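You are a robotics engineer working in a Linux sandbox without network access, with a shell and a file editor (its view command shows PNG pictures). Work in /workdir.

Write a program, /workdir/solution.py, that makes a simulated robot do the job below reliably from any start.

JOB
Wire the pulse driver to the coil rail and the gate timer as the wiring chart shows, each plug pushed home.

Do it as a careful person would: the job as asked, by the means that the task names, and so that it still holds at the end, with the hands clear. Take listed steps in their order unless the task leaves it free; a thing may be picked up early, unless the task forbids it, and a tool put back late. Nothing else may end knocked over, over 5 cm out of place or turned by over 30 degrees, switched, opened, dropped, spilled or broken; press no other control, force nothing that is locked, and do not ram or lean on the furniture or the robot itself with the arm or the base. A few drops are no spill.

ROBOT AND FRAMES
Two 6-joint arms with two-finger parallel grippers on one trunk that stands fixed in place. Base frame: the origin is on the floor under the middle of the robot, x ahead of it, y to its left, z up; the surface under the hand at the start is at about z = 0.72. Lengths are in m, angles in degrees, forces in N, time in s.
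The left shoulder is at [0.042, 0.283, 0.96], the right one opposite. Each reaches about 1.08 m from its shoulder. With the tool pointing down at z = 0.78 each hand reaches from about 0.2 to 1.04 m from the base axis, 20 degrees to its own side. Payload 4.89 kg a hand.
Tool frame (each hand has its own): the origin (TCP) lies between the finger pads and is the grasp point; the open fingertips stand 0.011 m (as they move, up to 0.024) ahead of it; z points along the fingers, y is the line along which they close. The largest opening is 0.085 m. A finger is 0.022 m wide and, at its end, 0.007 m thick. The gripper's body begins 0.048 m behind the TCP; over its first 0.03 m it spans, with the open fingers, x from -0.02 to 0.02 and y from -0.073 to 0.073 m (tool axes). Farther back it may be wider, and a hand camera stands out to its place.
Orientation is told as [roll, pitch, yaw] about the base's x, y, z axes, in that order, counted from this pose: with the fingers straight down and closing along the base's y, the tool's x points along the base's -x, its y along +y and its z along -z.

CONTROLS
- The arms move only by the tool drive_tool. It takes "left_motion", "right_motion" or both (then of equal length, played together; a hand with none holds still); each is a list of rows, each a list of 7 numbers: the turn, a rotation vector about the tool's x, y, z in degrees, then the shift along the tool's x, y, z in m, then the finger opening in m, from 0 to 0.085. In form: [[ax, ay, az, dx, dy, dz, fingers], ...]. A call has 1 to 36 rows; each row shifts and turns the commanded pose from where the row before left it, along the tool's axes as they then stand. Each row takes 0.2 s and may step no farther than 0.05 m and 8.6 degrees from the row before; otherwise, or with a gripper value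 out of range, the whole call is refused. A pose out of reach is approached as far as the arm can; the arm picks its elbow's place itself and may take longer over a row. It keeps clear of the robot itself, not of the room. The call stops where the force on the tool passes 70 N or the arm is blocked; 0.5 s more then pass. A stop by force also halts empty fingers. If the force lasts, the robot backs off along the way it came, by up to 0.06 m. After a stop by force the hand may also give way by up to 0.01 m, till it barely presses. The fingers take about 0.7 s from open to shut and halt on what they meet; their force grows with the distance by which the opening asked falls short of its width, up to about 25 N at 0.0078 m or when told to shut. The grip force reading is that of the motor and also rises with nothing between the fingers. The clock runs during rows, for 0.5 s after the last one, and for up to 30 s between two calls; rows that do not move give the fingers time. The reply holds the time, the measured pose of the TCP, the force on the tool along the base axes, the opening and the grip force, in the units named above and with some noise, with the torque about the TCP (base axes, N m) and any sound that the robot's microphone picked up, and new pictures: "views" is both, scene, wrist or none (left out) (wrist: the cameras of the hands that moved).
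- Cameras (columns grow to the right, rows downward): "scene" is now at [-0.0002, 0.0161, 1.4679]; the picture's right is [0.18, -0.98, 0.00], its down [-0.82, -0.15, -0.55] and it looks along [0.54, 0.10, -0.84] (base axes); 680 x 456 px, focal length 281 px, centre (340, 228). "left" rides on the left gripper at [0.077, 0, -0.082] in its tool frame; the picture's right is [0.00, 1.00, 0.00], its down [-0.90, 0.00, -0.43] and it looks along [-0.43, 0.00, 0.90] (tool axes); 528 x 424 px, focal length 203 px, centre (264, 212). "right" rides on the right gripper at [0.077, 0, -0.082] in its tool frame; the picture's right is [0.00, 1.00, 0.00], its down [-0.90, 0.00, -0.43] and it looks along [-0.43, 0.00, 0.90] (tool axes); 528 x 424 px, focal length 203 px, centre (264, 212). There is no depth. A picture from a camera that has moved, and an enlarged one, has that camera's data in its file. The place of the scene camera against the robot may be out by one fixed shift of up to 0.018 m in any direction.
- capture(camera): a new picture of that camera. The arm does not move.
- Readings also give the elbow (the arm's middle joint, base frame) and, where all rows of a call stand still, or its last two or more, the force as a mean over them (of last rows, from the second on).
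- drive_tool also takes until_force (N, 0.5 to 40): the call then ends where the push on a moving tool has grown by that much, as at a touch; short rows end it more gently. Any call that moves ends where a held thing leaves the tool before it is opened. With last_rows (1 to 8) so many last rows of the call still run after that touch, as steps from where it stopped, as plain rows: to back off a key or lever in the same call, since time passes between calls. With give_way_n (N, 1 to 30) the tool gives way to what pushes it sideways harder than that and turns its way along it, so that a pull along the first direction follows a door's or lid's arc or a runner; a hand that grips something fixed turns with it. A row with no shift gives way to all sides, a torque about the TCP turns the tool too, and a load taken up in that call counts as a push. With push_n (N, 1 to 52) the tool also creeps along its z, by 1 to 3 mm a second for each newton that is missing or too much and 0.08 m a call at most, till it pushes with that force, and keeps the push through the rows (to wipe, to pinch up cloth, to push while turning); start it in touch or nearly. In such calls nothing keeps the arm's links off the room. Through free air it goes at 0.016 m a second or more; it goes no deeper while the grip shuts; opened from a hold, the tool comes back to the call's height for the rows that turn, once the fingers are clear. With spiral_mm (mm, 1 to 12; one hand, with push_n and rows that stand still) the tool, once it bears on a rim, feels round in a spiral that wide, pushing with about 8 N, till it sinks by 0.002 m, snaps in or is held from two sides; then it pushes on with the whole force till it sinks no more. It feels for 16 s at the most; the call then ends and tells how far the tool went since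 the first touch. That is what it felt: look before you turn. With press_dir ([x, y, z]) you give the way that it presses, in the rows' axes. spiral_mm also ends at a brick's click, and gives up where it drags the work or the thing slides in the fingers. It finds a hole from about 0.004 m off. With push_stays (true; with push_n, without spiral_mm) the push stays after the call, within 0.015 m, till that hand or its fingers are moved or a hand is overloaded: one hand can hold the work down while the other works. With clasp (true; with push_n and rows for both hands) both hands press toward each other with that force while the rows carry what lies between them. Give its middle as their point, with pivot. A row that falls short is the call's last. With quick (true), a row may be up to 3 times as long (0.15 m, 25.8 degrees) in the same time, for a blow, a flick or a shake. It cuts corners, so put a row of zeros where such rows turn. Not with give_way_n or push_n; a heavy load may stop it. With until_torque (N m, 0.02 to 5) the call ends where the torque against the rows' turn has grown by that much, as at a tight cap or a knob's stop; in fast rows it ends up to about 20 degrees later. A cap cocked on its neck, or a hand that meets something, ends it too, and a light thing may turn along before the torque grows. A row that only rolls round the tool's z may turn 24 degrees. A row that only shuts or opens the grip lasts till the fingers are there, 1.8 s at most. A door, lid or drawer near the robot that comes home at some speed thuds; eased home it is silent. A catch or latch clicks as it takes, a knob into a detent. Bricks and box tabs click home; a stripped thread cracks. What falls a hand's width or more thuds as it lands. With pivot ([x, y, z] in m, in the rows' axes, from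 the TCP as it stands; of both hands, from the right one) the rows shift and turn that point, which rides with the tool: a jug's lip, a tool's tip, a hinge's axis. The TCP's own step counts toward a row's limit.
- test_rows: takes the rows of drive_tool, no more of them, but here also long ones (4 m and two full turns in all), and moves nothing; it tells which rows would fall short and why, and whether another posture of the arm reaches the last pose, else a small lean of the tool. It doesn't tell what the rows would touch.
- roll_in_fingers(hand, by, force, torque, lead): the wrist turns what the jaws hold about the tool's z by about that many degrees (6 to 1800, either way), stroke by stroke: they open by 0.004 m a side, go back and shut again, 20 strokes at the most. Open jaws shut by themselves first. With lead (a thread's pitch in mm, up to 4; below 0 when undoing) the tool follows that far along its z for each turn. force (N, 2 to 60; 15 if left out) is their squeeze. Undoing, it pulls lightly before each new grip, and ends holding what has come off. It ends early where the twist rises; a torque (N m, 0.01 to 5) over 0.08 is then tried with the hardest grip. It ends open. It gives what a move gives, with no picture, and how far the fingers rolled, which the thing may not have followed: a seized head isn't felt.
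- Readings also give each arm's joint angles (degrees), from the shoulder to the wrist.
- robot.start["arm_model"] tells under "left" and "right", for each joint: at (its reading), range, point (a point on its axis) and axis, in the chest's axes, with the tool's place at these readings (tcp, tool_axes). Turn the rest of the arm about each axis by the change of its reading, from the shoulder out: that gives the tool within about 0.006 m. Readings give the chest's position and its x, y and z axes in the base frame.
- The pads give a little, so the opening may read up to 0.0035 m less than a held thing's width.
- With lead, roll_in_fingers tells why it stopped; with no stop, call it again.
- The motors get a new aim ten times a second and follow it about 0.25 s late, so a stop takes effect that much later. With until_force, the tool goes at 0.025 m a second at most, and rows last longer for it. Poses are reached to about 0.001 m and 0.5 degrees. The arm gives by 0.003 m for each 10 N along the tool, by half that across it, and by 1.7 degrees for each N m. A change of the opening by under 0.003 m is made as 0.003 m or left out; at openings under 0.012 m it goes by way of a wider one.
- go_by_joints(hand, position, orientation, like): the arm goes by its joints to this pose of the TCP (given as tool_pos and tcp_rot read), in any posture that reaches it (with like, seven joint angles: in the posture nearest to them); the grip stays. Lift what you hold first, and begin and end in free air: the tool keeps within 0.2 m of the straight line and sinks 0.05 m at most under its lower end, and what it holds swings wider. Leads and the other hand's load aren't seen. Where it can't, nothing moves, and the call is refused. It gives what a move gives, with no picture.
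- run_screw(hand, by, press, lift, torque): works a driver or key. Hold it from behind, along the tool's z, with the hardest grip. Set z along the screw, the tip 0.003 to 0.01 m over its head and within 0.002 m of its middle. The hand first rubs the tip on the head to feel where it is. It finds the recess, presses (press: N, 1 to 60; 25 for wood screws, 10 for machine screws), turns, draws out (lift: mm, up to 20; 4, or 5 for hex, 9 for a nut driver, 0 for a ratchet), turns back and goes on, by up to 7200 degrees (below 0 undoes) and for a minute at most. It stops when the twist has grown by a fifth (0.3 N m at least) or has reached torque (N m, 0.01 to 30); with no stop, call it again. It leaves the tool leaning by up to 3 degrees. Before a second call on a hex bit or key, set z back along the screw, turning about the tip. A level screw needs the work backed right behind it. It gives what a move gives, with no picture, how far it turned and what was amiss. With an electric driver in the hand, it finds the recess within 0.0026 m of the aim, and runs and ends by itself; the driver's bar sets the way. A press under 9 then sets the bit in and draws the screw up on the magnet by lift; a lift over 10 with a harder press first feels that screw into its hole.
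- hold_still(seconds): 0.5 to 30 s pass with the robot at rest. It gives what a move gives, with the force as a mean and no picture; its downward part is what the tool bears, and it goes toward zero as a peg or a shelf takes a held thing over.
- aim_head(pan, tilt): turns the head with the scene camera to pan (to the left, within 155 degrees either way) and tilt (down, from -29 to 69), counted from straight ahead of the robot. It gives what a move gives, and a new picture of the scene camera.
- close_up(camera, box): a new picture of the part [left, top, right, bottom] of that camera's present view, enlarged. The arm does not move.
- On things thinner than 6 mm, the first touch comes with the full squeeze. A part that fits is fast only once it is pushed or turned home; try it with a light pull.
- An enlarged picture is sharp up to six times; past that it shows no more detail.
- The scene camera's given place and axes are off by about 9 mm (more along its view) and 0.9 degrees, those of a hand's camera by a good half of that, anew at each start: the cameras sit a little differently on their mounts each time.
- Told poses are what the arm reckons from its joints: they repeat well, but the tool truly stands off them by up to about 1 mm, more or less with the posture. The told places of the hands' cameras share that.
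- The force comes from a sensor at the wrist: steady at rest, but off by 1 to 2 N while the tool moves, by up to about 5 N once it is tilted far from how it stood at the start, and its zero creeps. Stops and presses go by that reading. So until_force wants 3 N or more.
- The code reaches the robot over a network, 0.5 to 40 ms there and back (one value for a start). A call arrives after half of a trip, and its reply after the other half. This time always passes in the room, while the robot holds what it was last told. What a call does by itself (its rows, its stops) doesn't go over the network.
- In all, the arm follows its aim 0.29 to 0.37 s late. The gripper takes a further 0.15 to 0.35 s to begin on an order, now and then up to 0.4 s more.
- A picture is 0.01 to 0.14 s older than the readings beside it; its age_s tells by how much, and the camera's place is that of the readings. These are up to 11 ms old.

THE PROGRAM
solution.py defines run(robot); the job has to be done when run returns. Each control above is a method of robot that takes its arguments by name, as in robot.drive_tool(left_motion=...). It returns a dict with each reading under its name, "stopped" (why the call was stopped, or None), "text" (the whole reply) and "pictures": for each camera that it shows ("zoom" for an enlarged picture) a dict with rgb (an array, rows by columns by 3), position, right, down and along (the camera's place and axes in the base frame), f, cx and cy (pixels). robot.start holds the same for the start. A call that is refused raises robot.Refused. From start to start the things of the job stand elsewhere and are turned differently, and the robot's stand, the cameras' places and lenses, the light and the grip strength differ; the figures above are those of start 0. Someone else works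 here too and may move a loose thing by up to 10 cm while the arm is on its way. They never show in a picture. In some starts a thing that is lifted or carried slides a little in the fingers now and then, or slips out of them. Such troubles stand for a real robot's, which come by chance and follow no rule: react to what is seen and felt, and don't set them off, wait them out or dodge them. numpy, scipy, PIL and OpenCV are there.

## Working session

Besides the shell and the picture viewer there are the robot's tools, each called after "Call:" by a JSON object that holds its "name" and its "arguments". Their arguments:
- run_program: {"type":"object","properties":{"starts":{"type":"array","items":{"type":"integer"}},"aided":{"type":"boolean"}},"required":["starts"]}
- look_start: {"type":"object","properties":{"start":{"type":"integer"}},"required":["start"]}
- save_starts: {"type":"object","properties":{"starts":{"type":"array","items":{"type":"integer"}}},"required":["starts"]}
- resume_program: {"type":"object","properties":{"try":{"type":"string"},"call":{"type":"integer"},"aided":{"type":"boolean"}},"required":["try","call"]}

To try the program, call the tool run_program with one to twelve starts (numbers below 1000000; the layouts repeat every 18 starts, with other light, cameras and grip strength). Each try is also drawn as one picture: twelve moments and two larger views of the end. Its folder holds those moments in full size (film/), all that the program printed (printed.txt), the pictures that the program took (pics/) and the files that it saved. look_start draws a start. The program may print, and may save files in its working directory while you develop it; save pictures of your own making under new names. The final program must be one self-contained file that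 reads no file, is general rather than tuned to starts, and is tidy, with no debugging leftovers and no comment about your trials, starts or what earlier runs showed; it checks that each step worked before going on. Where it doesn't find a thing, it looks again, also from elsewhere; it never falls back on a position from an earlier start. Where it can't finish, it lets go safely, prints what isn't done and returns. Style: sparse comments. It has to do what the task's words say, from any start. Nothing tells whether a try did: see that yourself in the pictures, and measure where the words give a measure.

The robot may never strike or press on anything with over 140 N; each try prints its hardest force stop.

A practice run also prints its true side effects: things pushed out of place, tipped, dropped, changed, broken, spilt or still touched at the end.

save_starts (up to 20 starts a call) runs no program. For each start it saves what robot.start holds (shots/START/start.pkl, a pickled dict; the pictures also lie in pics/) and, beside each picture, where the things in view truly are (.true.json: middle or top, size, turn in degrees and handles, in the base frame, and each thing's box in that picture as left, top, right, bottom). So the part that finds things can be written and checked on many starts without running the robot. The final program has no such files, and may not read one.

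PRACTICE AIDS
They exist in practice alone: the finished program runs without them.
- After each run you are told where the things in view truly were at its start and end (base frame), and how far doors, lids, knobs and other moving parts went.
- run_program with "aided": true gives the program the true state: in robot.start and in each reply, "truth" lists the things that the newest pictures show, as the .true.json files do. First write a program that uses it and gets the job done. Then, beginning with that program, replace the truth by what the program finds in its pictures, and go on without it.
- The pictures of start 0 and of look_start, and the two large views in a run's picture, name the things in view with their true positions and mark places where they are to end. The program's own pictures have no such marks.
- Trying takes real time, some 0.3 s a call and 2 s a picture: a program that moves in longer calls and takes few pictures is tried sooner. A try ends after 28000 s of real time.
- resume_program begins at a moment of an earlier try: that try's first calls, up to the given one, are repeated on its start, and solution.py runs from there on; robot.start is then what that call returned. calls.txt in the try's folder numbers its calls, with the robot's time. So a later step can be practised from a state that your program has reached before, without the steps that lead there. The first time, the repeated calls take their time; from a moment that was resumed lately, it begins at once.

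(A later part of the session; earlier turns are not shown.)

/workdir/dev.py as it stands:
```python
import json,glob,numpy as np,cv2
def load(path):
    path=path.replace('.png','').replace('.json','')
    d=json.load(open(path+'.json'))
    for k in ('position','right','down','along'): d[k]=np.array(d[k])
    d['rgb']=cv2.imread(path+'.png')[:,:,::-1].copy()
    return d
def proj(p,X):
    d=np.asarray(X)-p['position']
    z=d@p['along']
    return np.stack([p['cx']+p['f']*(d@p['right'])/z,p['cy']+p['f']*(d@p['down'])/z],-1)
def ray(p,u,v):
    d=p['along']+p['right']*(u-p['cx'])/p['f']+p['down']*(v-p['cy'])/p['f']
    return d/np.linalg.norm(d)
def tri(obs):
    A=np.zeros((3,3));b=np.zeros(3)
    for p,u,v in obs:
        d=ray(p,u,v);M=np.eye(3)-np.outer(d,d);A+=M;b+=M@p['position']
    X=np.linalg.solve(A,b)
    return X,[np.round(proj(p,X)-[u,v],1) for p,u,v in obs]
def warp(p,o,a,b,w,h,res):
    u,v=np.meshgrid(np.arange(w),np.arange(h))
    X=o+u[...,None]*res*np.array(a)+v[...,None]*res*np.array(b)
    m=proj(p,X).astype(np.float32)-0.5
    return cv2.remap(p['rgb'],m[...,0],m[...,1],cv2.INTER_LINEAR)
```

```bash
cd /workdir && ls && cat src/a_core.py && cat src/e_job.py
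```

```text
__pycache__
base.py
build.sh
cal006.pkl
dev.py
ih.py
lg.py
mont.py
ov.py
pics
runs
shots
solution.py
src
start0
t_blk.py
t_cal.py
t_ch.py
t_col.py
t_ov.py
t_plug.py
t_rough.py
v
vw.py
"""Wires the pulse driver to the coil rail and the gate timer as the wiring chart shows."""
import itertools

import cv2
import numpy as np
from scipy import ndimage
from scipy.optimize import least_squares
from scipy.spatial import cKDTree
from scipy.spatial.transform import Rotation

HANDS = ('left', 'right')
UP = np.array([0.0, 0.0, 1.0])
FINGERS_DOWN = np.diag([-1.0, 1.0, -1.0])
CAMERA_AT = np.array([0.077, 0.0, -0.082])
CAMERA_AXIS = np.array([-0.43, 0.0, 0.903])
ARM_BASE = {'left': np.array([0.06, 0.42]), 'right': np.array([0.06, -0.42])}
EASY_REACH = 0.78
OPEN = 0.085
GAP = 0.024
FINGER_REACH = 0.023
WIDEST_TURN = np.radians(105)

TABLE = 0.72
SOCKET_Z = TABLE + 0.0337
PLUG_Z = TABLE + 0.006
BOX_TOP = TABLE + 0.07
CARRY = TABLE + 0.1
HOVER = TABLE + 0.15
NUT_ACROSS = 0.0132
CORD = 0.33
LINK = 0.006
HUES = {'red': 2, 'orange': 25, 'yellow': 50, 'green': 140, 'blue': 219}
COLOURS = (*HUES, 'black')
NAMES = [f'{group} {n}' for group in ('COIL', 'OUT', 'IN', 'GATE') for n in (1, 2, 3)]
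# Per socket: its box, and how far it sits to the left of that box's middle.
SOCKET_BOX = np.array([0] * 3 + [1] * 6 + [2] * 3)
SOCKET_SIDE = np.array([36, 0, -36, 98, 62, 26, -26, -62, -98, 36, 0, -36]) / 1000
SOCKET_VIEWS = ((0, -20, 0.25), (32, -12, 0.24), (-32, -22, 0.23), (16, -26, 0.22), (-16, -12, 0.25))


class Trouble(Exception):
    """A step that did not work."""


def unit(v):
    return v / np.linalg.norm(v, axis=-1, keepdims=True)


def heading(yaw):
    return np.array([np.cos(yaw), np.sin(yaw), 0.0])


def beside(yaw):
    return np.array([-np.sin(yaw), np.cos(yaw), 0.0])


def wrap(angle):
    return (angle + np.pi) % (2 * np.pi) - np.pi


def attitude(yaw, pitch=0.0, roll=0.0):
    return Rotation.from_euler('xyz', [roll, pitch, yaw]).as_matrix() @ FINGERS_DOWN


def turned(rotvec):
    return Rotation.from_rotvec(rotvec).as_matrix()


def turn_between(a, b):
    return Rotation.from_matrix(a.T @ b).as_rotvec()


def tips_at(place, height):
    """The TCP's place that puts the fingertips so high above the table."""
    return np.append(place[:2], TABLE + FINGER_REACH + height)


def sample(image, px, border=cv2.BORDER_REPLICATE):
    px = np.asarray(px, np.float32) - 0.5
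    flat = px.reshape(-1, px.shape[-2], 2) if px.ndim > 1 else px.reshape(1, 1, 2)
    out = cv2.remap(image, flat[..., 0], flat[..., 1], cv2.INTER_LINEAR, borderMode=border)
    return out.reshape(px.shape[:-1] + image.shape[2:])


def blur(image, sigma):
    return cv2.GaussianBlur(image, (0, 0), sigma)


class View:
    """A picture and its camera; mount is the camera's shift and turn against its told place."""

    def __init__(self, picture, mount=np.zeros(6)):
        self.picture = picture
        self.rgb = np.asarray(picture['rgb'], np.float32)
        self.f = picture['f']
        self.centre = np.array([picture['cx'], picture['cy']])
        self.size = np.array(self.rgb.shape[1::-1])
        self.told_at = np.array(picture['position'], float)
        axes = np.column_stack([picture[k] for k in ('right', 'down', 'along')])
        self.told_axes = Rotation.from_matrix(axes).as_matrix()
        self.set_mount(mount)

    def set_mount(self, mount):
        self.at = self.told_at + self.told_axes @ mount[:3]
        self.axes = self.told_axes @ turned(mount[3:])

    def project(self, points):
        local = (np.asarray(points) - self.at) @ self.axes
        return self.centre + self.f * local[..., :2] / np.maximum(local[..., 2:], 1e-3)

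    def ray(self, px):
        flat = (np.asarray(px) - self.centre) / self.f
        return unit(np.concatenate([flat, np.ones(flat.shape[:-1] + (1,))], -1) @ self.axes.T)

    def on_plane(self, px, point, normal=UP):
        ray = self.ray(px)
        return self.at + ray * ((point - self.at) @ normal / (ray @ normal))[..., None]

    def holds(self, px, margin=1):
        return np.all((px > margin) & (px < self.size - margin), axis=-1)


class Sheet:
    """A regular grid on a plane: columns run along right, rows along down."""

    def __init__(self, middle, right, down, width, height, step):
        self.right, self.down, self.step = right, down, step
        self.shape = (int(round(height / step)), int(round(width / step)))
        self.origin = middle - step * (right * (self.shape[1] - 1) + down * (self.shape[0] - 1)) / 2

    def point(self, col, row):
        col, row = np.asarray(col, float)[..., None], np.asarray(row, float)[..., None]
        return self.origin + self.step * (col * self.right + row * self.down)

    def cell(self, points):
        d = (np.asarray(points) - self.origin) / self.step
        return np.stack([d @ self.right, d @ self.down], -1)

    def points(self):
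        return self.point(*np.meshgrid(np.arange(self.shape[1]), np.arange(self.shape[0])))

    def draw(self, view):
        px = view.project(self.points())
        return sample(view.rgb, px), view.holds(px)


class Arms:
    """Moves the hands along waypoints and keeps track of their commanded poses."""

    def __init__(self, robot):
        self.robot = robot
        self.reading = robot.start
        self.aim = {h: self.pose(h) for h in HANDS}
        self.grip = {h: min(self.width(h), OPEN) for h in HANDS}
        self.mount = {h: np.zeros(6) for h in HANDS}

    def pose(self, hand):
        roll, pitch, yaw = np.radians(self.reading[hand + '_tcp_rot'])
        return np.array(self.reading[hand + '_tool_pos']), attitude(yaw, pitch, roll)

    def width(self, hand):
        return self.reading[hand + '_width']

    def force(self, hand):
        return np.array(self.reading[hand + '_force'])

    def rows(self, hand, path, step):
        at, axes = self.aim[hand]
        rows = []
        for target, target_axes, grip in path:
            grip = self.grip[hand] if grip is None else grip
            turn, shift = turn_between(axes, target_axes), target - at
            n = int(np.ceil(max(np.linalg.norm(shift) / step, np.linalg.norm(turn) / np.radians(8.4), 1)))
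            for _ in range(n):
                rows.append([float(v) for v in (*np.degrees(turn / n), *(axes.T @ shift / n), grip)])
                axes = axes @ turned(turn / n)
            at, axes, self.grip[hand] = target, target_axes, grip
        return rows

    def move(self, paths, step=0.048, settle=0, loaded=False, **options):
        """paths: for each hand a list of (place, axes, opening or None)."""
        rows = {h: self.rows(h, path, step) for h, path in paths.items()}
        count = max(map(len, rows.values())) + settle
        for h in rows:
            rows[h] += [[0.0] * 6 + [float(self.grip[h])]] * (count - len(rows[h]))
        for first in range(0, count, 36):
            motions = {h + '_motion': r[first:first + 36] for h, r in rows.items()}
            self.reading = self.robot.drive_tool(**motions, **options)
            if self.reading['stopped']:
                break
        for h, path in paths.items():
            at, axes = self.pose(h)
            target, target_axes, _ = path[-1]
            if self.reading['stopped'] or (not loaded and np.linalg.norm(at - target) > 0.004):
                self.aim[h] = at, axes
            elif loaded:
                self.aim[h] = target, target_axes
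            else:
                trust = np.clip(np.abs(at - target) / 0.0018, 0.3, 0.9)
                self.aim[h] = (target + trust * (at - target),
                               target_axes @ turned(0.3 * turn_between(target_axes, axes)))
        return self.reading

    def travel(self, paths, **options):
        """A move through free air that has to arrive."""
        reading = self.move(paths, **options)
        for h, path in paths.items():
            if reading['stopped'] or np.linalg.norm(self.pose(h)[0] - path[-1][0]) > 0.006:
                raise Trouble(f"the {h} hand did not arrive ({reading['stopped']})")
        return reading

    def camera(self, hand):
        """The hand's camera where it is now, without a new picture."""
        at, axes = self.pose(hand)
        along = axes @ unit(CAMERA_AXIS)
        picture = dict(self.robot.start['pictures'][hand], position=at + axes @ CAMERA_AT,
                       right=axes[:, 1], down=np.cross(along, axes[:, 1]), along=along)
        return View(picture, self.mount[hand])

    def look(self, hand, points=None, most=6.0):
        """A new picture, enlarged so that it just holds the given points."""
        if points is not None:
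            camera = self.camera(hand)
            px = camera.project(points).reshape(-1, 2)
            low, high = np.maximum(px.min(0), 0), np.minimum(px.max(0), camera.size)
            half = camera.size / 2 * max(((high - low) / camera.size).max(), 1 / most)
            if half[0] < 0.45 * camera.size[0]:
                middle = np.clip((low + high) / 2, half, camera.size - half)
                box = [int(round(v)) for v in (*(middle - half), *(middle + half))]
                return View(self.robot.close_up(camera=hand, box=box)['pictures']['zoom'], self.mount[hand])
        return View(self.robot.capture(camera=hand)['pictures'][hand], self.mount[hand])


def gazing(target, distance, yaw, pitch, roll=0.0):
    """The tool's pose that puts the target in the middle of the hand's picture."""
    axes = attitude(yaw, pitch, roll)
    return target - axes @ (distance * unit(CAMERA_AXIS) + CAMERA_AT), axes


def balanced(rgb, grey):
    return rgb * (np.mean(grey) / np.maximum(grey, 1))


def hue_and_chroma(rgb):
    hsv = cv2.cvtColor(np.asarray(rgb, np.float32).reshape(-1, 1, 3), cv2.COLOR_RGB2HSV).reshape(np.shape(rgb))
    return hsv[..., 0], hsv[..., 1], hsv[..., 2]


def hue_gap(hue, other):
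    return np.abs((hue - other + 180) % 360 - 180)



def log(*words):  # dbg
    with open('log.txt', 'a') as f:  # dbg
        print(*[np.round(w, 4) if isinstance(w, (np.ndarray, float)) else w for w in words], file=f)  # dbg


class Grip:
    """Where the fingers take a lead: its heading there, and how far behind the plug's middle that is."""

    def __init__(self, place, along, behind, gap, landing=None, covered=False):
        self.place, self.along, self.behind, self.gap = place, along, behind, gap
        self.landing, self.covered = landing, covered
        self.on_cord = behind > 0.02


class Job:
    def __init__(self, robot):
        self.robot = robot
        self.arms = Arms(robot)
        self.boxes = self.chart = None
        self.seated = set()
        self.hand = None
        self.setbacks = dict.fromkeys(COLOURS, 0)
        self.scene = self.held = None

    def note(self, *words):  # dbg
        r, h = self.arms.reading, self.hand or 'left'  # dbg
        heard = [t for t in r['text'].split('\n') if 'heard' in t]  # dbg
        log('%6.1f' % r['time_s'], *words, '|', h[0], r[h + '_tool_pos'], r[h + '_tcp_rot'], r[h + '_force'], r[h + '_width'], r[h + '_finger_force'], r.get('stopped'), *heard)  # dbg

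    @property
    def yaw(self):
        return self.boxes[1, 3]

    def spot(self, out, left, z):
        """A place given by its distance in front of the driver and to the left of its middle."""
        return np.append((self.boxes[1, :3] - out * heading(self.yaw) + left * beside(self.yaw))[:2], z)

    def out(self, points):
        return (self.boxes[1, :3] - points) @ heading(self.yaw)

    def left(self, points):
        return (points - self.boxes[1, :3]) @ beside(self.yaw)

    @property
    def sockets(self):
        return socket_places(self.boxes)

    def partner(self, socket):
        return next(k for k in range(12) if k != socket and self.chart[k] == self.chart[socket])

    # Finding the boxes and reading the chart

    def first_looks(self):
        for camera in ('right', 'left', 'scene'):
            yield View(self.robot.start['pictures'][camera])
        for x, y in ((0.55, -0.15), (0.7, -0.15), (0.55, -0.35), (0.55, 0.1)):
            self.use('right')
            self.arms.move({'right': [(np.array([x, y, 1.15]), attitude(0), OPEN)]}, settle=1)
            yield self.arms.look('right')

    def measure_sockets(self, boxes):
        """Both hands look at the sockets from several sides; tells whether the sightings agree."""
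        arms, sightings = self.arms, []
        groups = {'left': (0, 1), 'right': (2, 3)}
        looks = np.zeros(4, int)
        self.hand = None
        for turn, pitch, distance in SOCKET_VIEWS:
            places, yaw = socket_places(boxes).reshape(2, 6, 3), boxes[1, 3]
            poses = [gazing(part.mean(0) + 0.01 * UP, distance, yaw + np.radians(turn), np.radians(pitch))
                     for part in places]
            arms.move({h: [(*pose, OPEN)] for h, pose in zip(HANDS, poses)}, settle=1)
            for hand, part in zip(HANDS, places):
                margin = (0.02 if looks[list(groups[hand])].all() else 0.055) * beside(yaw)
                view = arms.look(hand, np.concatenate([part + margin, part - margin]))
                sights = {}
                for group in groups[hand]:
                    found = sight_group(view, boxes, group, 0.007 if looks[group] else 0.035)
                    if len(found) >= 2:
                        looks[group] += 1
                        sights.update(found)
                if sights:
                    sightings.append((hand, view, sights))
            if not sightings:
                continue
            boxes, arms.mount, misfit = adjust(boxes, sightings)
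            self.note('sockets', looks, misfit)  # dbg
            if looks.min() >= 3 and misfit < 3:
                break
        self.boxes = boxes
        return looks.min() >= 2 and misfit < 3

    def survey(self):
        for view in self.first_looks():
            boxes = rough_boxes(view)
            if boxes is not None and self.measure_sockets(boxes):
                log('boxes', self.boxes.ravel(), self.arms.mount)  # dbg
                return
        raise Trouble('the sockets were not found')

    def read_chart(self):
        for left, back, pitch in ((0, 0.36, -38), (0.06, 0.4, -34), (-0.06, 0.4, -34), (0, 0.46, -28)):
            self.use('left')
            target = self.spot(-0.18, left, SOCKET_Z + 0.18)
            self.go(*gazing(target, back, self.yaw, np.radians(pitch)), OPEN, strict=False)
            view = self.arms.look('left', target + np.outer([-0.27, 0.27], beside(self.yaw)))
            self.chart = read_chart(view, self.spot(-0.2, left, SOCKET_Z + 0.165), self.yaw)
            self.note('chart', self.chart)  # dbg
            if self.chart:
                return
        raise Trouble('the wiring chart could not be read')

    # Moving one hand while the other waits aside

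    def use(self, hand):
        if hand != self.hand:
            other = HANDS[hand == 'left']
            at, axes = self.arms.aim[other]
            rest = np.array([0.4, 0.45 if other == 'left' else -0.45, 1.05])
< truncated lines 397-457 >
..., 0.0006)
        ground = self.ground([self.arms.look(self.hand, sheet.points()[::20, ::20])], sheet)
        near = [p for p in self.loose(ground, plug.colour)
                if np.linalg.norm(p.place - plug.place) < 0.018 and abs(wrap(p.yaw - plug.yaw)) < 0.6]
        if not near:
            raise Trouble(f'the {plug.colour} plug is not where it was')
        return max(near, key=lambda p: p.score - 10 * np.linalg.norm(p.place - plug.place)), ground

    # Choosing what to do next

    def choose(self):
        """The next plug, its socket, and whether it only has to be laid aside to open its lead."""
        ground, options = self.scene, []
        for colour in COLOURS:
            free = [k for k in range(12) if self.chart[k] == colour and k not in self.seated]
            plugs = self.loose(ground, colour)[:len(free)] if free else []
            for plug in plugs:
                course, yaws = ground.trace(plug)
                foreign = ground.foreign(plug, course[:5])
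                others = np.clip(sum(s for c, s in ground.sure.items() if c != colour), 0, 1)
                plug.under = int((ground.at(others, course) > 0.6).sum())
                cost = (ground.area(foreign, plug.place, plug.yaw, 12, 21) / 8 + 3 * min(plug.under, 6)
                        + 100 * (1 - plug.score) + 25 * self.setbacks[colour])
                socket, aside = free[0], False
                if len(free) == 1:
                    cost -= 80
                else:
                    far_end = next((p.place for p in plugs if p is not plug), course[-1])
                    turning = yaws[-1] - yaws[0]
                    side = np.sign(turning if abs(turning) > 1.2 else (plug.place - far_end) @ beside(plug.yaw))
                    socket = free[int(side < 0)]
                    # The far end follows to the boxes unless the lead is drawn well open.
                    spread = side * self.left(self.sockets[socket] - far_end + self.boxes[1, :3])
                    aside = spread < 0.15
                    cost += 60 + 100 * abs(spread - 0.1) if aside else -100 * min(spread, 0.35)
                options.append((cost, plug, socket, aside))
                log('   ', colour, round(self.out(plug.place), 3), round(self.left(plug.place), 3), round(np.degrees(plug.yaw)), round(float(plug.score), 2), 'under', plug.under, NAMES[socket], aside, 'cost', round(float(cost)))  # dbg
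        if not options:
            raise Trouble('no loose plug is in sight')
        return min(options, key=lambda o: o[0])[1:]

    def body_grip(self, plug, ground, course):
        """The best grip on the plug's body, or None if there is no room for the fingers."""
        if abs(wrap(plug.yaw - self.yaw)) > WIDEST_TURN:
            return None
        foreign = ground.foreign(plug, course[:5])
        bodies = cv2.morphologyEx(foreign, cv2.MORPH_OPEN, disc(0.008, ground.sheet.step))
        grips = []
        for behind, off, gap in itertools.product((0, 4, -2, 8), (0, 2, -2, 4, -4), (26, 20)):
            place = plug.points(np.array([-behind, off]) / 1000)
            if (gap - 12) / 2 - abs(off) >= 2 and self.has_room(place, plug.yaw):
                cords, plugs = (ground.area(image, place, plug.yaw, 12, gap / 2 + 8) for image in (foreign, bodies))
                if plugs < 20:
                    cost = cords + 3 * plugs + 3 * abs(behind) + 3 * abs(off) + 26 - gap
                    grips.append((cost, cords, Grip(place, plug.yaw, behind / 1000, gap / 1000)))
        if not grips:
            return None
        _, cords, grip = min(grips, key=lambda g: g[0])
        if cords > 15:
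            # Shut fingers come down clear of the cords, push them off the plug and only then open.
            middle = plug.points(np.array([-grip.behind, 0.0]))
            grip.covered = ground.area(foreign, middle, plug.yaw, 12, 5) > 8
            steps = np.array(list(itertools.product(range(-45, 46, 3), repeat=2))) / 1000 * grip.covered
            spots = [p for p in Plug(None, middle, plug.yaw).points(np.unique(steps, axis=0)) if self.has_room(p, plug.yaw)]
            blocked = np.maximum(foreign, ~ground.seen)
            grip.landing = min(spots + [grip.place], key=lambda p: ground.area(blocked, p, plug.yaw, 14, 10)
                               + 1000 * np.linalg.norm(p - middle))
        log('    grip', grip.behind, grip.gap, 'cords', round(float(cords)), grip.covered, None if grip.landing is None else grip.landing - grip.place)  # dbg
        return grip

    def cord_grip(self, plug, ground, course):
        """A grip on a free stretch of the cord behind the plug."""
        foreign = np.maximum(ground.foreign(plug, course), ~ground.seen)
        grips = []
        for k in range(2, len(course) - 2):
            run = course[k - 2] - course[k + 2]
            along, behind = np.arctan2(run[1], run[0]), 0.026 + LINK * k
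            if self.has_room(course[k], self.facing(along)):
                hidden = (1 - ground.at(ground.sure[plug.colour], course[k - 2:k + 3])).sum()
                cost = ground.area(foreign, course[k], along, 13, 17) + 15 * hidden + 500 * behind
                grips.append((cost, Grip(course[k], along, behind, 0.017)))
        if not grips:
            raise Trouble(f'the {plug.colour} lead cannot be reached')
        log('    cord grip', *[round(float(g[0])) for g in grips])  # dbg
        return min(grips, key=lambda g: g[0])[1]

    def resting_place(self, socket):
        """A free place and heading where the plug for this socket lies easily, its lead drawn open."""
        ground, colour = self.scene, self.chart[socket]
        start = self.left(self.sockets[self.partner(socket)])
        side = np.sign(self.left(self.sockets[socket]) - start)
        taken = np.clip(sum(s for c, s in ground.sure.items() if c != colour) + ~ground.seen, 0, 1)
        places = []
        for wider, farther in itertools.product(np.arange(0, 0.081, 0.01), (0, 0.015, 0.03, 0.045)):
            place = self.spot(0.085 + 0.35 * wider + farther, start + side * (0.19 + wider), PLUG_Z)
            yaw = self.yaw + side * (0.87 + 3.5 * wider + 4 * farther)
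            cost = ground.area(taken, place, yaw, 28, 22) + 2 * ground.area(taken, place, yaw, 28, 8)
            places.append((cost + 400 * wider + 1000 * farther, place, yaw))
        return min(places, key=lambda p: p[0])[1:]

    # Taking a plug, laying it down and pushing it home

    def touch_down(self, place, axes):
        self.go(tips_at(place, -0.006), axes, strict=False, step=0.004, until_force=4)
        return self.arms.pose(self.hand)[0][2] - FINGER_REACH - TABLE

    def take(self, plug, grip):
        arms, axes = self.arms, attitude(self.facing(grip.along))
        if grip.landing is None:
            self.go(tips_at(grip.place, 0.018), axes, grip.gap, by=[(tips_at(grip.place, 0.07), axes)], settle=1)
        else:
            height = 0.0145 if grip.covered else 0.0185
            self.go(tips_at(grip.landing, 0.045), axes, 0.0, by=[(tips_at(grip.landing, 0.07), axes)], settle=1)
            self.go(tips_at(grip.place, height), axes, by=[(tips_at(grip.landing, height), axes)], step=0.005, until_force=6)
            self.go(tips_at(grip.place, height), axes, grip.gap, strict=False, settle=1)
        height = self.touch_down(grip.place, axes)
        self.note('down', height)  # dbg
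        if height > 0.0115:
            raise Trouble(f'something is in the way of the {plug.colour} plug')
        at = tips_at(grip.place, height + 0.001)
        arms.move({self.hand: [(at, axes, None), (at, axes, 0.0)]})
        self.held = grip
        self.note('shut')  # dbg
        self.robot.close_up(camera=self.hand, box=[198, 205, 330, 311])  # dbg
        least, most = (0.0012, 0.0095) if grip.on_cord else (0.0105, 0.014)
        if not least < arms.width(self.hand) < most:
            self.held = None
            raise Trouble(f'the {plug.colour} plug was not gripped')
        at = arms.pose(self.hand)[0]
        grip.below = at[2] - PLUG_Z
        grip.ahead = 0.014 + (plug.place - at) @ heading(plug.yaw)

    def carry(self, path, gently):
        """Carries what is held; gently where its cord may catch on another."""
        options = dict(step=0.02, until_force=9) if gently else dict(step=0.035)
        try:
            self.go(*path[-1], by=path[:-1], settle=1, **options)
        finally:
            if self.arms.width(self.hand) < (0.001 if self.held.on_cord else 0.009):
                self.held = None
        if self.held is None:
            raise Trouble('the lead slipped out of the fingers')

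    def lay_down(self, socket, gently=True):
        grip, (place, yaw) = self.held, self.resting_place(socket)
        at, axes = self.arms.aim[self.hand]
        turn = wrap(np.arctan2(-axes[1, 0], -axes[0, 0]) - self.yaw) + wrap(yaw - grip.along)
        new_axes = attitude(self.yaw + np.clip(turn, -WIDEST_TURN, WIDEST_TURN))
        place = place - grip.behind * heading(yaw)
        first = place + (0.025 * heading(yaw) if grip.on_cord else 0)
        path = [(np.append(first[:2], CARRY), new_axes), (tips_at(first, 0.02), new_axes), (tips_at(place, 0.018), new_axes)]
        if at[2] < CARRY - 0.01:
            back = at - (0.03 * heading(grip.along) if grip.on_cord else 0)
            back = back if self.out(back) >= min(self.out(at), 0.07) else at
            path = [(back + 0.012 * UP, axes), (np.append(back[:2], CARRY), axes)] + path
        self.carry(path, gently)
        self.touch_down(place, new_axes)
        self.note('laid')  # dbg
        self.let_go()

    def let_go(self):
        if self.arms.grip[self.hand] == 0:
            self.go(*self.arms.aim[self.hand], 0.021, strict=False, loaded=True, settle=1)
        self.held = None

    def press(self, home, yaw, force):
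        """A straight push toward home; tells whether the plug snapped in."""
        way, axes = heading(yaw), attitude(yaw)
        start = home + way * ((self.arms.aim[self.hand][0] - home) @ way)
        self.go(home + 0.02 * way, axes, by=[(start, axes)], strict=False, loaded=True, step=0.003, until_force=force)
        self.note('press', force, (self.arms.pose(self.hand)[0] - home) * 1000)  # dbg
        return 'snap' in self.arms.reading['text']

    def feel_for_hole(self):
        arms, hand = self.arms, self.hand
        arms.reading = self.robot.drive_tool(**{hand + '_motion': [[0.0] * 7] * 3}, push_n=14, spiral_mm=6, press_dir=[-1, 0, 0])
        arms.aim[hand] = arms.pose(hand)
        self.note('spiral')  # dbg
        return 'snap' in arms.reading['text']

    def grip_in_socket(self, socket):
        """Lets a plug that is part way in find its line, and grips it anew; gives the hand's place at home."""
        yaw = self.boxes[SOCKET_BOX[socket], 3]
        home = self.sockets[socket] - 0.014 * heading(yaw) + 0.018 * UP
        self.let_go()
        at = home - 0.005 * heading(yaw)
        self.arms.move({self.hand: [(at, attitude(yaw), None), (at, attitude(yaw), 0.0)]})
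        self.note('regrip')  # dbg
        if self.arms.width(self.hand) < 0.0105:
            raise Trouble(f'the plug fell out of {NAMES[socket]}')
        self.held = Grip(at, yaw, 0.0, GAP)
        return home

    def plug_in(self, socket, gently):
        arms, hand, grip = self.arms, self.hand, self.held
        yaw = self.boxes[SOCKET_BOX[socket], 3]
        axes, way = attitude(yaw), heading(yaw)
        home = self.sockets[socket] - grip.ahead * way + grip.below * UP
        ready = home - 0.022 * way
        across = ready - way * np.clip(self.out(grip.place) - self.out(ready), 0.01, 0.06)
        grip.along = yaw
        self.carry([*self.rise(CARRY), *[(np.append(p[:2], CARRY), axes) for p in (across, ready - 0.008 * way)]], gently)
        self.carry([(ready, axes)], False)
        self.note('ready', (arms.pose(hand)[0] - ready) * 1000, grip.ahead, grip.below)  # dbg
        self.robot.close_up(camera=hand, box=[198, 205, 330, 311])  # dbg

        def short():
            return (home - arms.pose(hand)[0]) @ way

        def here():
            return arms.pose(hand)[0] + short() * way

        snapped = self.press(home, yaw, 22)
        if not snapped and short() < 0.007:
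            snapped = self.press(here(), yaw, 36)
        if not snapped and short() > 0.004:
            self.robot.close_up(camera=hand, box=[198, 205, 330, 311])  # dbg
            snapped = self.feel_for_hole() or (short() < 0.009 and self.press(here(), yaw, 36))
        if not snapped and short() < 0.0065:
            snapped = self.press(self.grip_in_socket(socket), yaw, 38)
        if not snapped:
            self.robot.close_up(camera=hand, box=[198, 205, 330, 311])  # dbg
            self.go(here() - 0.03 * way, axes, strict=False, step=0.005)
            raise Trouble(f'the plug did not go into {NAMES[socket]}')
        self.seated.add(socket)
        self.let_go()

    def recover(self, socket):
        """After a setback: lays down what is still held and opens the fingers."""
        if self.held and self.arms.width(self.hand) > 0.0012:
            try:
                self.lay_down(socket)
            except Trouble as trouble:
                self.note('TROUBLE2', trouble)  # dbg
                at, axes = self.arms.aim[self.hand]
                if self.held:
                    at = at - max(0.08 - self.out(at), 0) * heading(self.yaw)
                    self.go(at, axes, strict=False, step=0.005, until_force=9)
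                    self.touch_down(self.arms.aim[self.hand][0], axes)
        self.let_go()

    def step(self):
        plug, socket, aside = self.choose()
        colour, gently = plug.colour, plug.under > 0
        try:
            self.use(self.hand_for(plug.place, self.sockets[socket]))
            plug, ground = self.inspect(plug)
            self.note('take', colour, NAMES[socket], aside, gently, plug.place, np.degrees(plug.yaw), float(plug.score))  # dbg
            course = ground.trace(plug, 0.09)[0]
            grip = self.body_grip(plug, ground, course) if self.setbacks[colour] % 3 < 2 else None
            grip = grip or self.cord_grip(plug, ground, course)
            self.take(plug, grip)
            if aside or grip.on_cord:
                self.lay_down(socket, gently)
                self.setbacks[colour] += 1
            else:
                self.plug_in(socket, gently)
                self.setbacks[colour] = 0
        except Trouble as trouble:
            self.note('TROUBLE', trouble)  # dbg
            self.setbacks[colour] += 1
            self.recover(socket)

    def wire(self):
        for _ in range(20):
            self.overview()
            if len(self.seated) == 12:
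                break
            self.step()


def run(robot):
    job = Job(robot)
    try:
        job.survey()
        job.read_chart()
        job.wire()
    except Trouble as trouble:
        print(trouble)
    print(len(job.seated), 'seated')
```

```bash
cd /workdir && cat src/d_leads.py && cat lg.py ov.py t_ov.py
```

```text
def colour_shares(ratio, spread):
    """How much of each lead colour a cell shows, from its ratio to the background."""
    hue, _, value = hue_and_chroma(ratio)
    chroma = value - ratio.min(-1)
    share = np.clip(2.5 * chroma / np.maximum(ndimage.maximum_filter(chroma, spread), 0.45) - 0.75, 0, 1)
    gaps = np.stack([hue_gap(hue, h) for h in HUES.values()])
    shares = {c: share * (gaps.argmin(0) == k) * (gaps[k] < 25) for k, c in enumerate(HUES)}
    shares['black'] = np.clip((0.72 - value) / 0.2, 0, 1) * np.clip((0.24 - chroma) / 0.1, 0, 1)
    return {c: s.astype(np.float32) for c, s in shares.items()}


def terminal_dots(dark, step):
    """The cells of the chart's row of twelve dots, from left to right, or None."""
    spots = blur(cv2.morphologyEx(dark, cv2.MORPH_OPEN, disc(0.007, step)), 0.002 / step)
    peaks = np.argwhere((spots == ndimage.maximum_filter(spots, int(0.018 / step))) & (spots > 0.25))
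    peaks = np.array(sorted(sorted(peaks, key=lambda p: -spots[tuple(p)])[:60], key=lambda p: p[1]))
    best, dots = 0, None
    for a, b in itertools.combinations(peaks, 2):
        if 0.2 < (b[1] - a[1]) * step < 0.6 and abs(b[0] - a[0]) < 0.25 * (b[1] - a[1]):
            off = peaks[:, 0] - np.interp(peaks[:, 1], [a[1], b[1]], [a[0], b[0]], -1e3, -1e3)
            row = peaks[np.abs(off) * step < 0.003]
            gaps = np.diff(row[:, 1])
            if len(row) == 12 and gaps.max() < 1.6 * gaps.min() and spots[tuple(row.T)].sum() > best:
                best, dots = spots[tuple(row.T)].sum(), row[:, ::-1]
    return dots


def read_chart(view, place, yaw):
    """The colour of the wire at each of the twelve sockets, or None."""
    sheet = Sheet(place, -beside(yaw), -unit(UP + 0.35 * heading(yaw)), 0.66, 0.3, 0.001)
    rgb, seen = sheet.draw(view)
    rgb = blur(rgb, 0.8)
    paper = blur(cv2.morphologyEx(rgb, cv2.MORPH_CLOSE, np.ones((25, 25))), 3)
    ratio = (rgb + 2) / (paper + 2)
    dots = terminal_dots((1 - ratio.max(-1)) * seen, sheet.step)
    if dots is None:
        return None
    gap = np.median(np.diff(dots[:, 0]))
    stub = np.stack(np.meshgrid(np.linspace(-0.25, 0.25, 17), np.linspace(0.6, 0.75, 4)), -1) * gap
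    colours = []
    for dot in dots:
        across = sample(ratio, dot + stub + 0.5).mean(0)
        wire = across[across.min(-1).argmin()]
        hue = hue_and_chroma(wire)[0]
        coloured = np.ptp(wire) > 0.3 * (1 - wire.min())
        colours.append(min(HUES, key=lambda c: hue_gap(hue, HUES[c])) if coloured else 'black')
    return colours if all(colours.count(c) == 2 for c in COLOURS) else None


def patch(along, across):
    """Points in a plug's own axes (given in mm), on both sides of its axis."""
    return np.array([(a, s * b) for a in along for b in across for s in (1, -1)]) / 1000


def disc(size, step):
    return cv2.getStructuringElement(cv2.MORPH_ELLIPSE, (int(size / step) | 1,) * 2)


def floor_cells(rgb, seen, step):
    """The wide warm-coloured areas that reach the border of what is seen."""
    hue, chroma, _ = hue_and_chroma(blur(rgb, 0.001 / step))
    warm = ((chroma > 0.13) & (hue_gap(hue, 30) < 40) & seen).astype(np.uint8)
    labels, count = ndimage.label(cv2.morphologyEx(warm, cv2.MORPH_OPEN, disc(0.014, step)))
    border = ~ndimage.binary_erosion(seen, iterations=3)
    floor = np.zeros(seen.shape, np.uint8)
    for k in range(1, count + 1):
        if (border & (labels == k)).sum() * step / 3 > 0.05:
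            floor[labels == k] = 1
    return cv2.dilate(floor, disc(0.008, step)) > 0


PLUG_SHOWS = [(0.35, patch(np.linspace(-12.5, 12.5, 11), (1.5, 4.5))),
              (0.15, patch((10.5, 12.5), (1.5, 3.5))),
              (0.30, patch((-17, -20, -23), (1,))),
              (0.20, patch((-27, -31), (0.3,)))]
PLUG_FRONT = [(0.25, patch((15.5, 17.5), (3, 5))), (0.35, patch((17, 21, 25, 30), (0.5, 1.5)))]
PLUG_SIDES = [(0.45, patch(np.linspace(-12, 12, 9), (7.5, 9))), (0.20, patch((-18, -22, -26), (6.5,)))]


class Plug:
    def __init__(self, colour, place, yaw, score=1.0):
        self.colour, self.place, self.yaw, self.score = colour, place, yaw, score

    def points(self, local):
        return self.place + local[..., :1] * heading(self.yaw) + local[..., 1:] * beside(self.yaw)


class Ground:
    """Pictures from one place, laid on the table and split into the leads' colours."""

    def __init__(self, views, sheet, free):
        self.eye, self.sheet = views[0].at, sheet
        step = sheet.step
        self.seen = np.zeros(sheet.shape, bool)
        self.shares = {c: np.zeros(sheet.shape, np.float32) for c in COLOURS}
        for view in views:
            rgb, seen = sheet.draw(view)
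            seen &= free
            if seen.sum() < 100:
                continue
            rgb = balanced(rgb, np.median(rgb[seen], axis=0)).astype(np.float32)
            seen &= ~floor_cells(rgb, seen, step)
            bright = np.where(seen, rgb.mean(-1), np.median(rgb.mean(-1)[seen]))
            small = cv2.resize(bright.clip(0, 255), None, fx=step / 0.002, fy=step / 0.002, interpolation=cv2.INTER_AREA)
            table = cv2.resize(cv2.medianBlur(small.astype(np.uint8), 35), sheet.shape[::-1]).astype(np.float32)
            ratio = (blur(rgb, 0.0005 / step) + 2) / (table[..., None] + 2)
            for colour, share in colour_shares(ratio, int(0.007 / step) | 1).items():
                self.shares[colour] = np.maximum(self.shares[colour], share * seen)
            self.seen |= seen
        self.any = np.clip(sum(self.shares.values()), 0, 1)
        # What is dark right beside a coloured lead may be its shadow.
        coloured = np.clip(sum(self.shares[c] for c in HUES), 0, 1)
        bodies = cv2.morphologyEx(coloured, cv2.MORPH_OPEN, disc(0.008, step))
        shade = np.maximum(cv2.dilate(coloured, disc(0.011, step)), cv2.dilate(bodies, disc(0.024, step)))
        self.sure = dict(self.shares, black=self.shares['black'] * (1 - 0.6 * shade))

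    def at(self, image, points, outside=0.0):
        return sample(image - np.float32(outside), self.sheet.cell(points) + 0.5, cv2.BORDER_CONSTANT) + outside

    def widened(self, place, yaw):
        """How much wider a round thing looks from the side."""
        ray = self.eye - place
        return np.hypot(1, ray @ beside(yaw) / ray[2])

    def match(self, shows, own, place, shaded):
        """The best place, heading and score of a plug near the given place."""
        yaw = 0.0
        for shift, turn, turns in ((0.003, 15, 12), (0.001, 4, 4), (0.0003, 1, 3)):
            steps = shift * np.arange(-4, 5)
            places = place + np.array([(x, y, 0) for x in steps for y in steps])
            yaws = yaw + np.radians(turn) * np.arange(-turns, turns + 1)
            sides = []
            for image, pattern in ((shows, PLUG_SHOWS), (own, PLUG_FRONT), (own, PLUG_SIDES)):
                local = np.concatenate([points for _, points in pattern])
                weights = np.concatenate([np.full(len(points), w / len(points)) for w, points in pattern])
                spots = np.stack([Plug(None, 0, y).points(local * [1, self.widened(place, y)]) for y in yaws])
                values = self.at(image, places[:, None, None] + spots) * weights
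                sides.append(np.stack([values[..., ::2].sum(-1), values[..., 1::2].sum(-1)]))
            spill = 1.7 * sides[2].min(0) + 0.3 * sides[2].max(0) if shaded else sides[2].sum(0)
            scores = sides[0].sum(0) - sides[1].sum(0) - spill
            i, j = np.unravel_index(scores.argmax(), scores.shape)
            place, yaw = places[i], yaws[j]
        return place, wrap(yaw), scores.max()

    def plugs(self, colour):
        """The plugs of a colour that lie on the table, the surest first."""
        own, step = self.sure[colour], self.sheet.step
        filled = cv2.morphologyEx(own, cv2.MORPH_CLOSE, disc(0.006, step))
        shows = blur(np.maximum(filled, 0.55 * self.any), 0.0006 / step)
        spills = blur(np.where(self.seen, own, np.float32(0.4)), 0.0006 / step)
        body = blur(filled, 0.004 / step)
        peaks = np.argwhere((body == ndimage.maximum_filter(body, int(0.012 / step))) & (body > 0.45))
        tried, found = [], []
        for row, col in sorted(peaks, key=lambda p: -body[tuple(p)]):
            place = self.sheet.point(col, row)
            if len(tried) < 14 and all(np.linalg.norm(place - other) > 0.008 for other in tried):
                tried.append(place)
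                found.append(Plug(colour, *self.match(shows, spills, place, colour == 'black')))
        kept = []
        for plug in sorted(found, key=lambda p: -p.score):
            if plug.score > 0.6 and all(np.linalg.norm(plug.place - other.place) > 0.035
                                        or abs((plug.place - other.place) @ beside(other.yaw)) > 0.009
                                        for other in kept):
                kept.append(plug)
        return kept

    def trace(self, plug, length=CORD):
        """The course of the cord from a plug's tail: its points and its heading at each."""
        step = self.sheet.step
        shows = np.where(self.seen, np.maximum(self.sure[plug.colour], 0.5 * self.any), np.float32(0.3))
        shows = blur(np.minimum(shows, 0.3 + blur(shows, 0.0015 / step)), 0.0007 / step)
        turns = np.radians(np.arange(-36, 37, 6))
        points = plug.points(np.array([[[-0.026, 0.0]]]))
        yaws, scores = np.array([[plug.yaw + np.pi]]), np.zeros(1)
        for _ in range(int(length / LINK)):
            new = yaws[:, -1:] + turns
            ends = points[:, -1:] + LINK * np.stack([np.cos(new), np.sin(new), 0 * new], -1)
            total = (scores[:, None] + self.at(shows, ends, 0.3) - 1.2 * turns ** 2).ravel()
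            order = np.argsort(-total)
            states = np.column_stack([ends.reshape(-1, 3)[:, :2] // 0.002, new.ravel() // 0.2]) @ [1e6, 1e3, 1]
            keep = order[np.sort(np.unique(states[order], return_index=True)[1])[:80]]
            points = np.concatenate([points[keep // len(turns)], ends.reshape(-1, 1, 3)[keep]], 1)
            yaws = np.column_stack([yaws[keep // len(turns)], new.ravel()[keep]])
            scores = total[keep]
        return points[0], yaws[0]

    def foreign(self, plug, course):
        """A map of all that is not this plug or the given part of its cord."""
        mine = np.zeros(self.sheet.shape, np.uint8)
        wide = self.widened(plug.place, plug.yaw)
        margin = 0.007 if plug.colour == 'black' else 0.003
        for points, radius in ((plug.points(np.array([[0.011, 0.0], [-0.018, 0.0]])), margin + 0.006 * wide),
                               (course, 0.005 * wide)):
            cells = np.round(self.sheet.cell(points)).astype(np.int32)
            cv2.polylines(mine, [cells], False, 1, int(2 * radius / self.sheet.step))
        others = sum(share * (1 - mine if c == plug.colour else 1) for c, share in self.sure.items())
        return np.clip(2 * others - 1, 0, 1).astype(np.float32)

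    def area(self, image, place, yaw, along, across):
        """How much of the map (mm2) lies within so many mm along and across from a place."""
        local = patch(np.arange(-along, along + 0.5), np.arange(0.5, across))
        return self.at(image, Plug(None, place, yaw).points(local)).sum()
import sys,glob,re
pat=sys.argv[2] if len(sys.argv)>2 else 'take|press|TROUBLE|spiral|regrip|laid|grip'
for d in sorted(glob.glob('runs/'+sys.argv[1]),key=lambda d:(d.split('_')[0],int(d.split('start')[-1]))):
    print('==',d[5:])
    for l in open(d+'/log.txt'):
        if re.search(pat,l):
            l=l.strip(); a=l.split('|')
            t=re.sub(r'\s+',' ',a[0])
            t=re.sub(r'(\.\d{3})\d+',r'\1',t)
            if len(a)>1:
                m=re.match(r' (\w) (\[.*?\]) (\[.*?\]) (\[.*?\]) (\S+) (\S+) (.*)',a[1])
                t+=' |'+m[1]+(' F'+m[4]+' w'+m[5] if re.search('press|TROUBLE|shut|spiral',l) else '')+(' SNAP' if 'snap' in l else '')+(' THUD' if 'thud' in l else '')
            print(t[:170])
import sys,glob,re,json
from dev import load
from mont import mont
exec(open('src/a_core.py').read())
def overviews(d,step=0.0015):
    t=open(d+'/log.txt').read()
    b=np.array([float(x) for x in re.search(r'boxes \[(.*?)\]',t,re.S).group(1).split()]).reshape(3,4)
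    fs=[f for f in sorted(glob.glob(d+'/pics/*zoom.json')) if 1.07<json.load(open(f))['position'][2]<1.11 and json.load(open(f))['along'][2]<-0.85]
    sh=Sheet(np.array([b[1,0]-0.14,b[1,1],0.726]),-beside(0),-heading(0),0.72,0.32,step)
    ims=[]
    for f,g in zip(fs[::2],fs[1::2]):
        a,sa=sh.draw(View(load(f[:-5])));c,sc=sh.draw(View(load(g[:-5])))
        half=np.zeros(sh.shape,bool);half[:,:sh.shape[1]//2]=True
        im=np.where(half[...,None],a,c)[:,:,::-1].astype(np.uint8).copy()
        cv2.putText(im,d.split('start')[-1]+':'+f.split('/')[-1][:3],(3,im.shape[0]-5),0,0.5,(255,255,255),1)
        ims.append(im)
    return ims
if __name__=='__main__':
    ims=[]
    for a in sys.argv[1:]:
        p=a.split(':'); o=overviews('runs/'+p[0])
        if len(p)>1: o=o[int(p[1] or 0):int(p[2]) if p[2] else None]
        ims+=o
    mont(ims,4,'v/a.png')
import sys,glob,re,json,time
from dev import load
from mont import mont
exec(''.join(open(f'src/{n}.py').read() for n in ('a_core','b_boxes','c_sockets','d_leads')))
BGR=dict(red=(0,0,255),orange=(0,140,255),yellow=(0,230,230),green=(0,200,0),blue=(255,80,0),black=(0,0,0))
def paint(g):
    im=np.full(g.sheet.shape+(3,),255.0)
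    for c in COLOURS: im=im*(1-g.shares[c][...,None])+g.shares[c][...,None]*np.array(BGR[c])
    im[~g.seen]=200
    return im.astype(np.uint8)
def grounds(d,idx):
    t=open(d+'/log.txt').read()
    b=np.array([float(x) for x in re.search(r'boxes \[(.*?)\]',t,re.S).group(1).split()]).reshape(3,4)
    fs=[f for f in sorted(glob.glob(d+'/pics/*zoom.json')) if 1.07<json.load(open(f))['position'][2]<1.11 and json.load(open(f))['along'][2]<-0.85]
    sh=Sheet(np.array([b[1,0]-0.145,b[1,1],0.726]),-beside(0),-heading(0),0.74,0.29,0.001)
    P=sh.points()
    for i in idx:
        if 2*i+1<len(fs): yield Ground([View(load(f[:-5])) for f in fs[2*i:2*i+2]],sh,P[...,0]<b[1,0]-0.008)
if __name__=='__main__':
  ims=[]
  for a in sys.argv[1:]:
    p=a.split(':')
    for g in grounds('runs/'+p[0],[int(x) for x in p[1].split(',')]):
        im=paint(g);sh=g.sheet;t0=time.time()
        for c in COLOURS:
            for k,pl in enumerate(g.plugs(c)[:3]):
                pts,yaws=g.trace(pl)
                a=sh.cell(pl.place);b=sh.cell(pl.place+0.03*heading(pl.yaw))
                cv2.line(im,tuple(int(x) for x in a),tuple(int(x) for x in b),(255,0,255),1)
                if k==0: cv2.polylines(im,[sh.cell(pts).round().astype(np.int32)],False,(255,0,255),1); cv2.circle(im,tuple(int(x) for x in sh.cell(pts[-1])),4,(255,0,255),1)
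                F=g.foreign(pl,pts[:6])
                cv2.putText(im,'%d/%d/%d'%(pl.score*100,g.area(F,pl.place,pl.yaw,12,21),np.degrees(yaws[-1]-yaws[0])),(int(a[0])-30,int(a[1])+20+12*k),0,0.4,(128,0,128),1)
        print('%.2f'%(time.time()-t0),end=' ')
        ims.append(im)
  mont(ims,3,'v/a.png')
```

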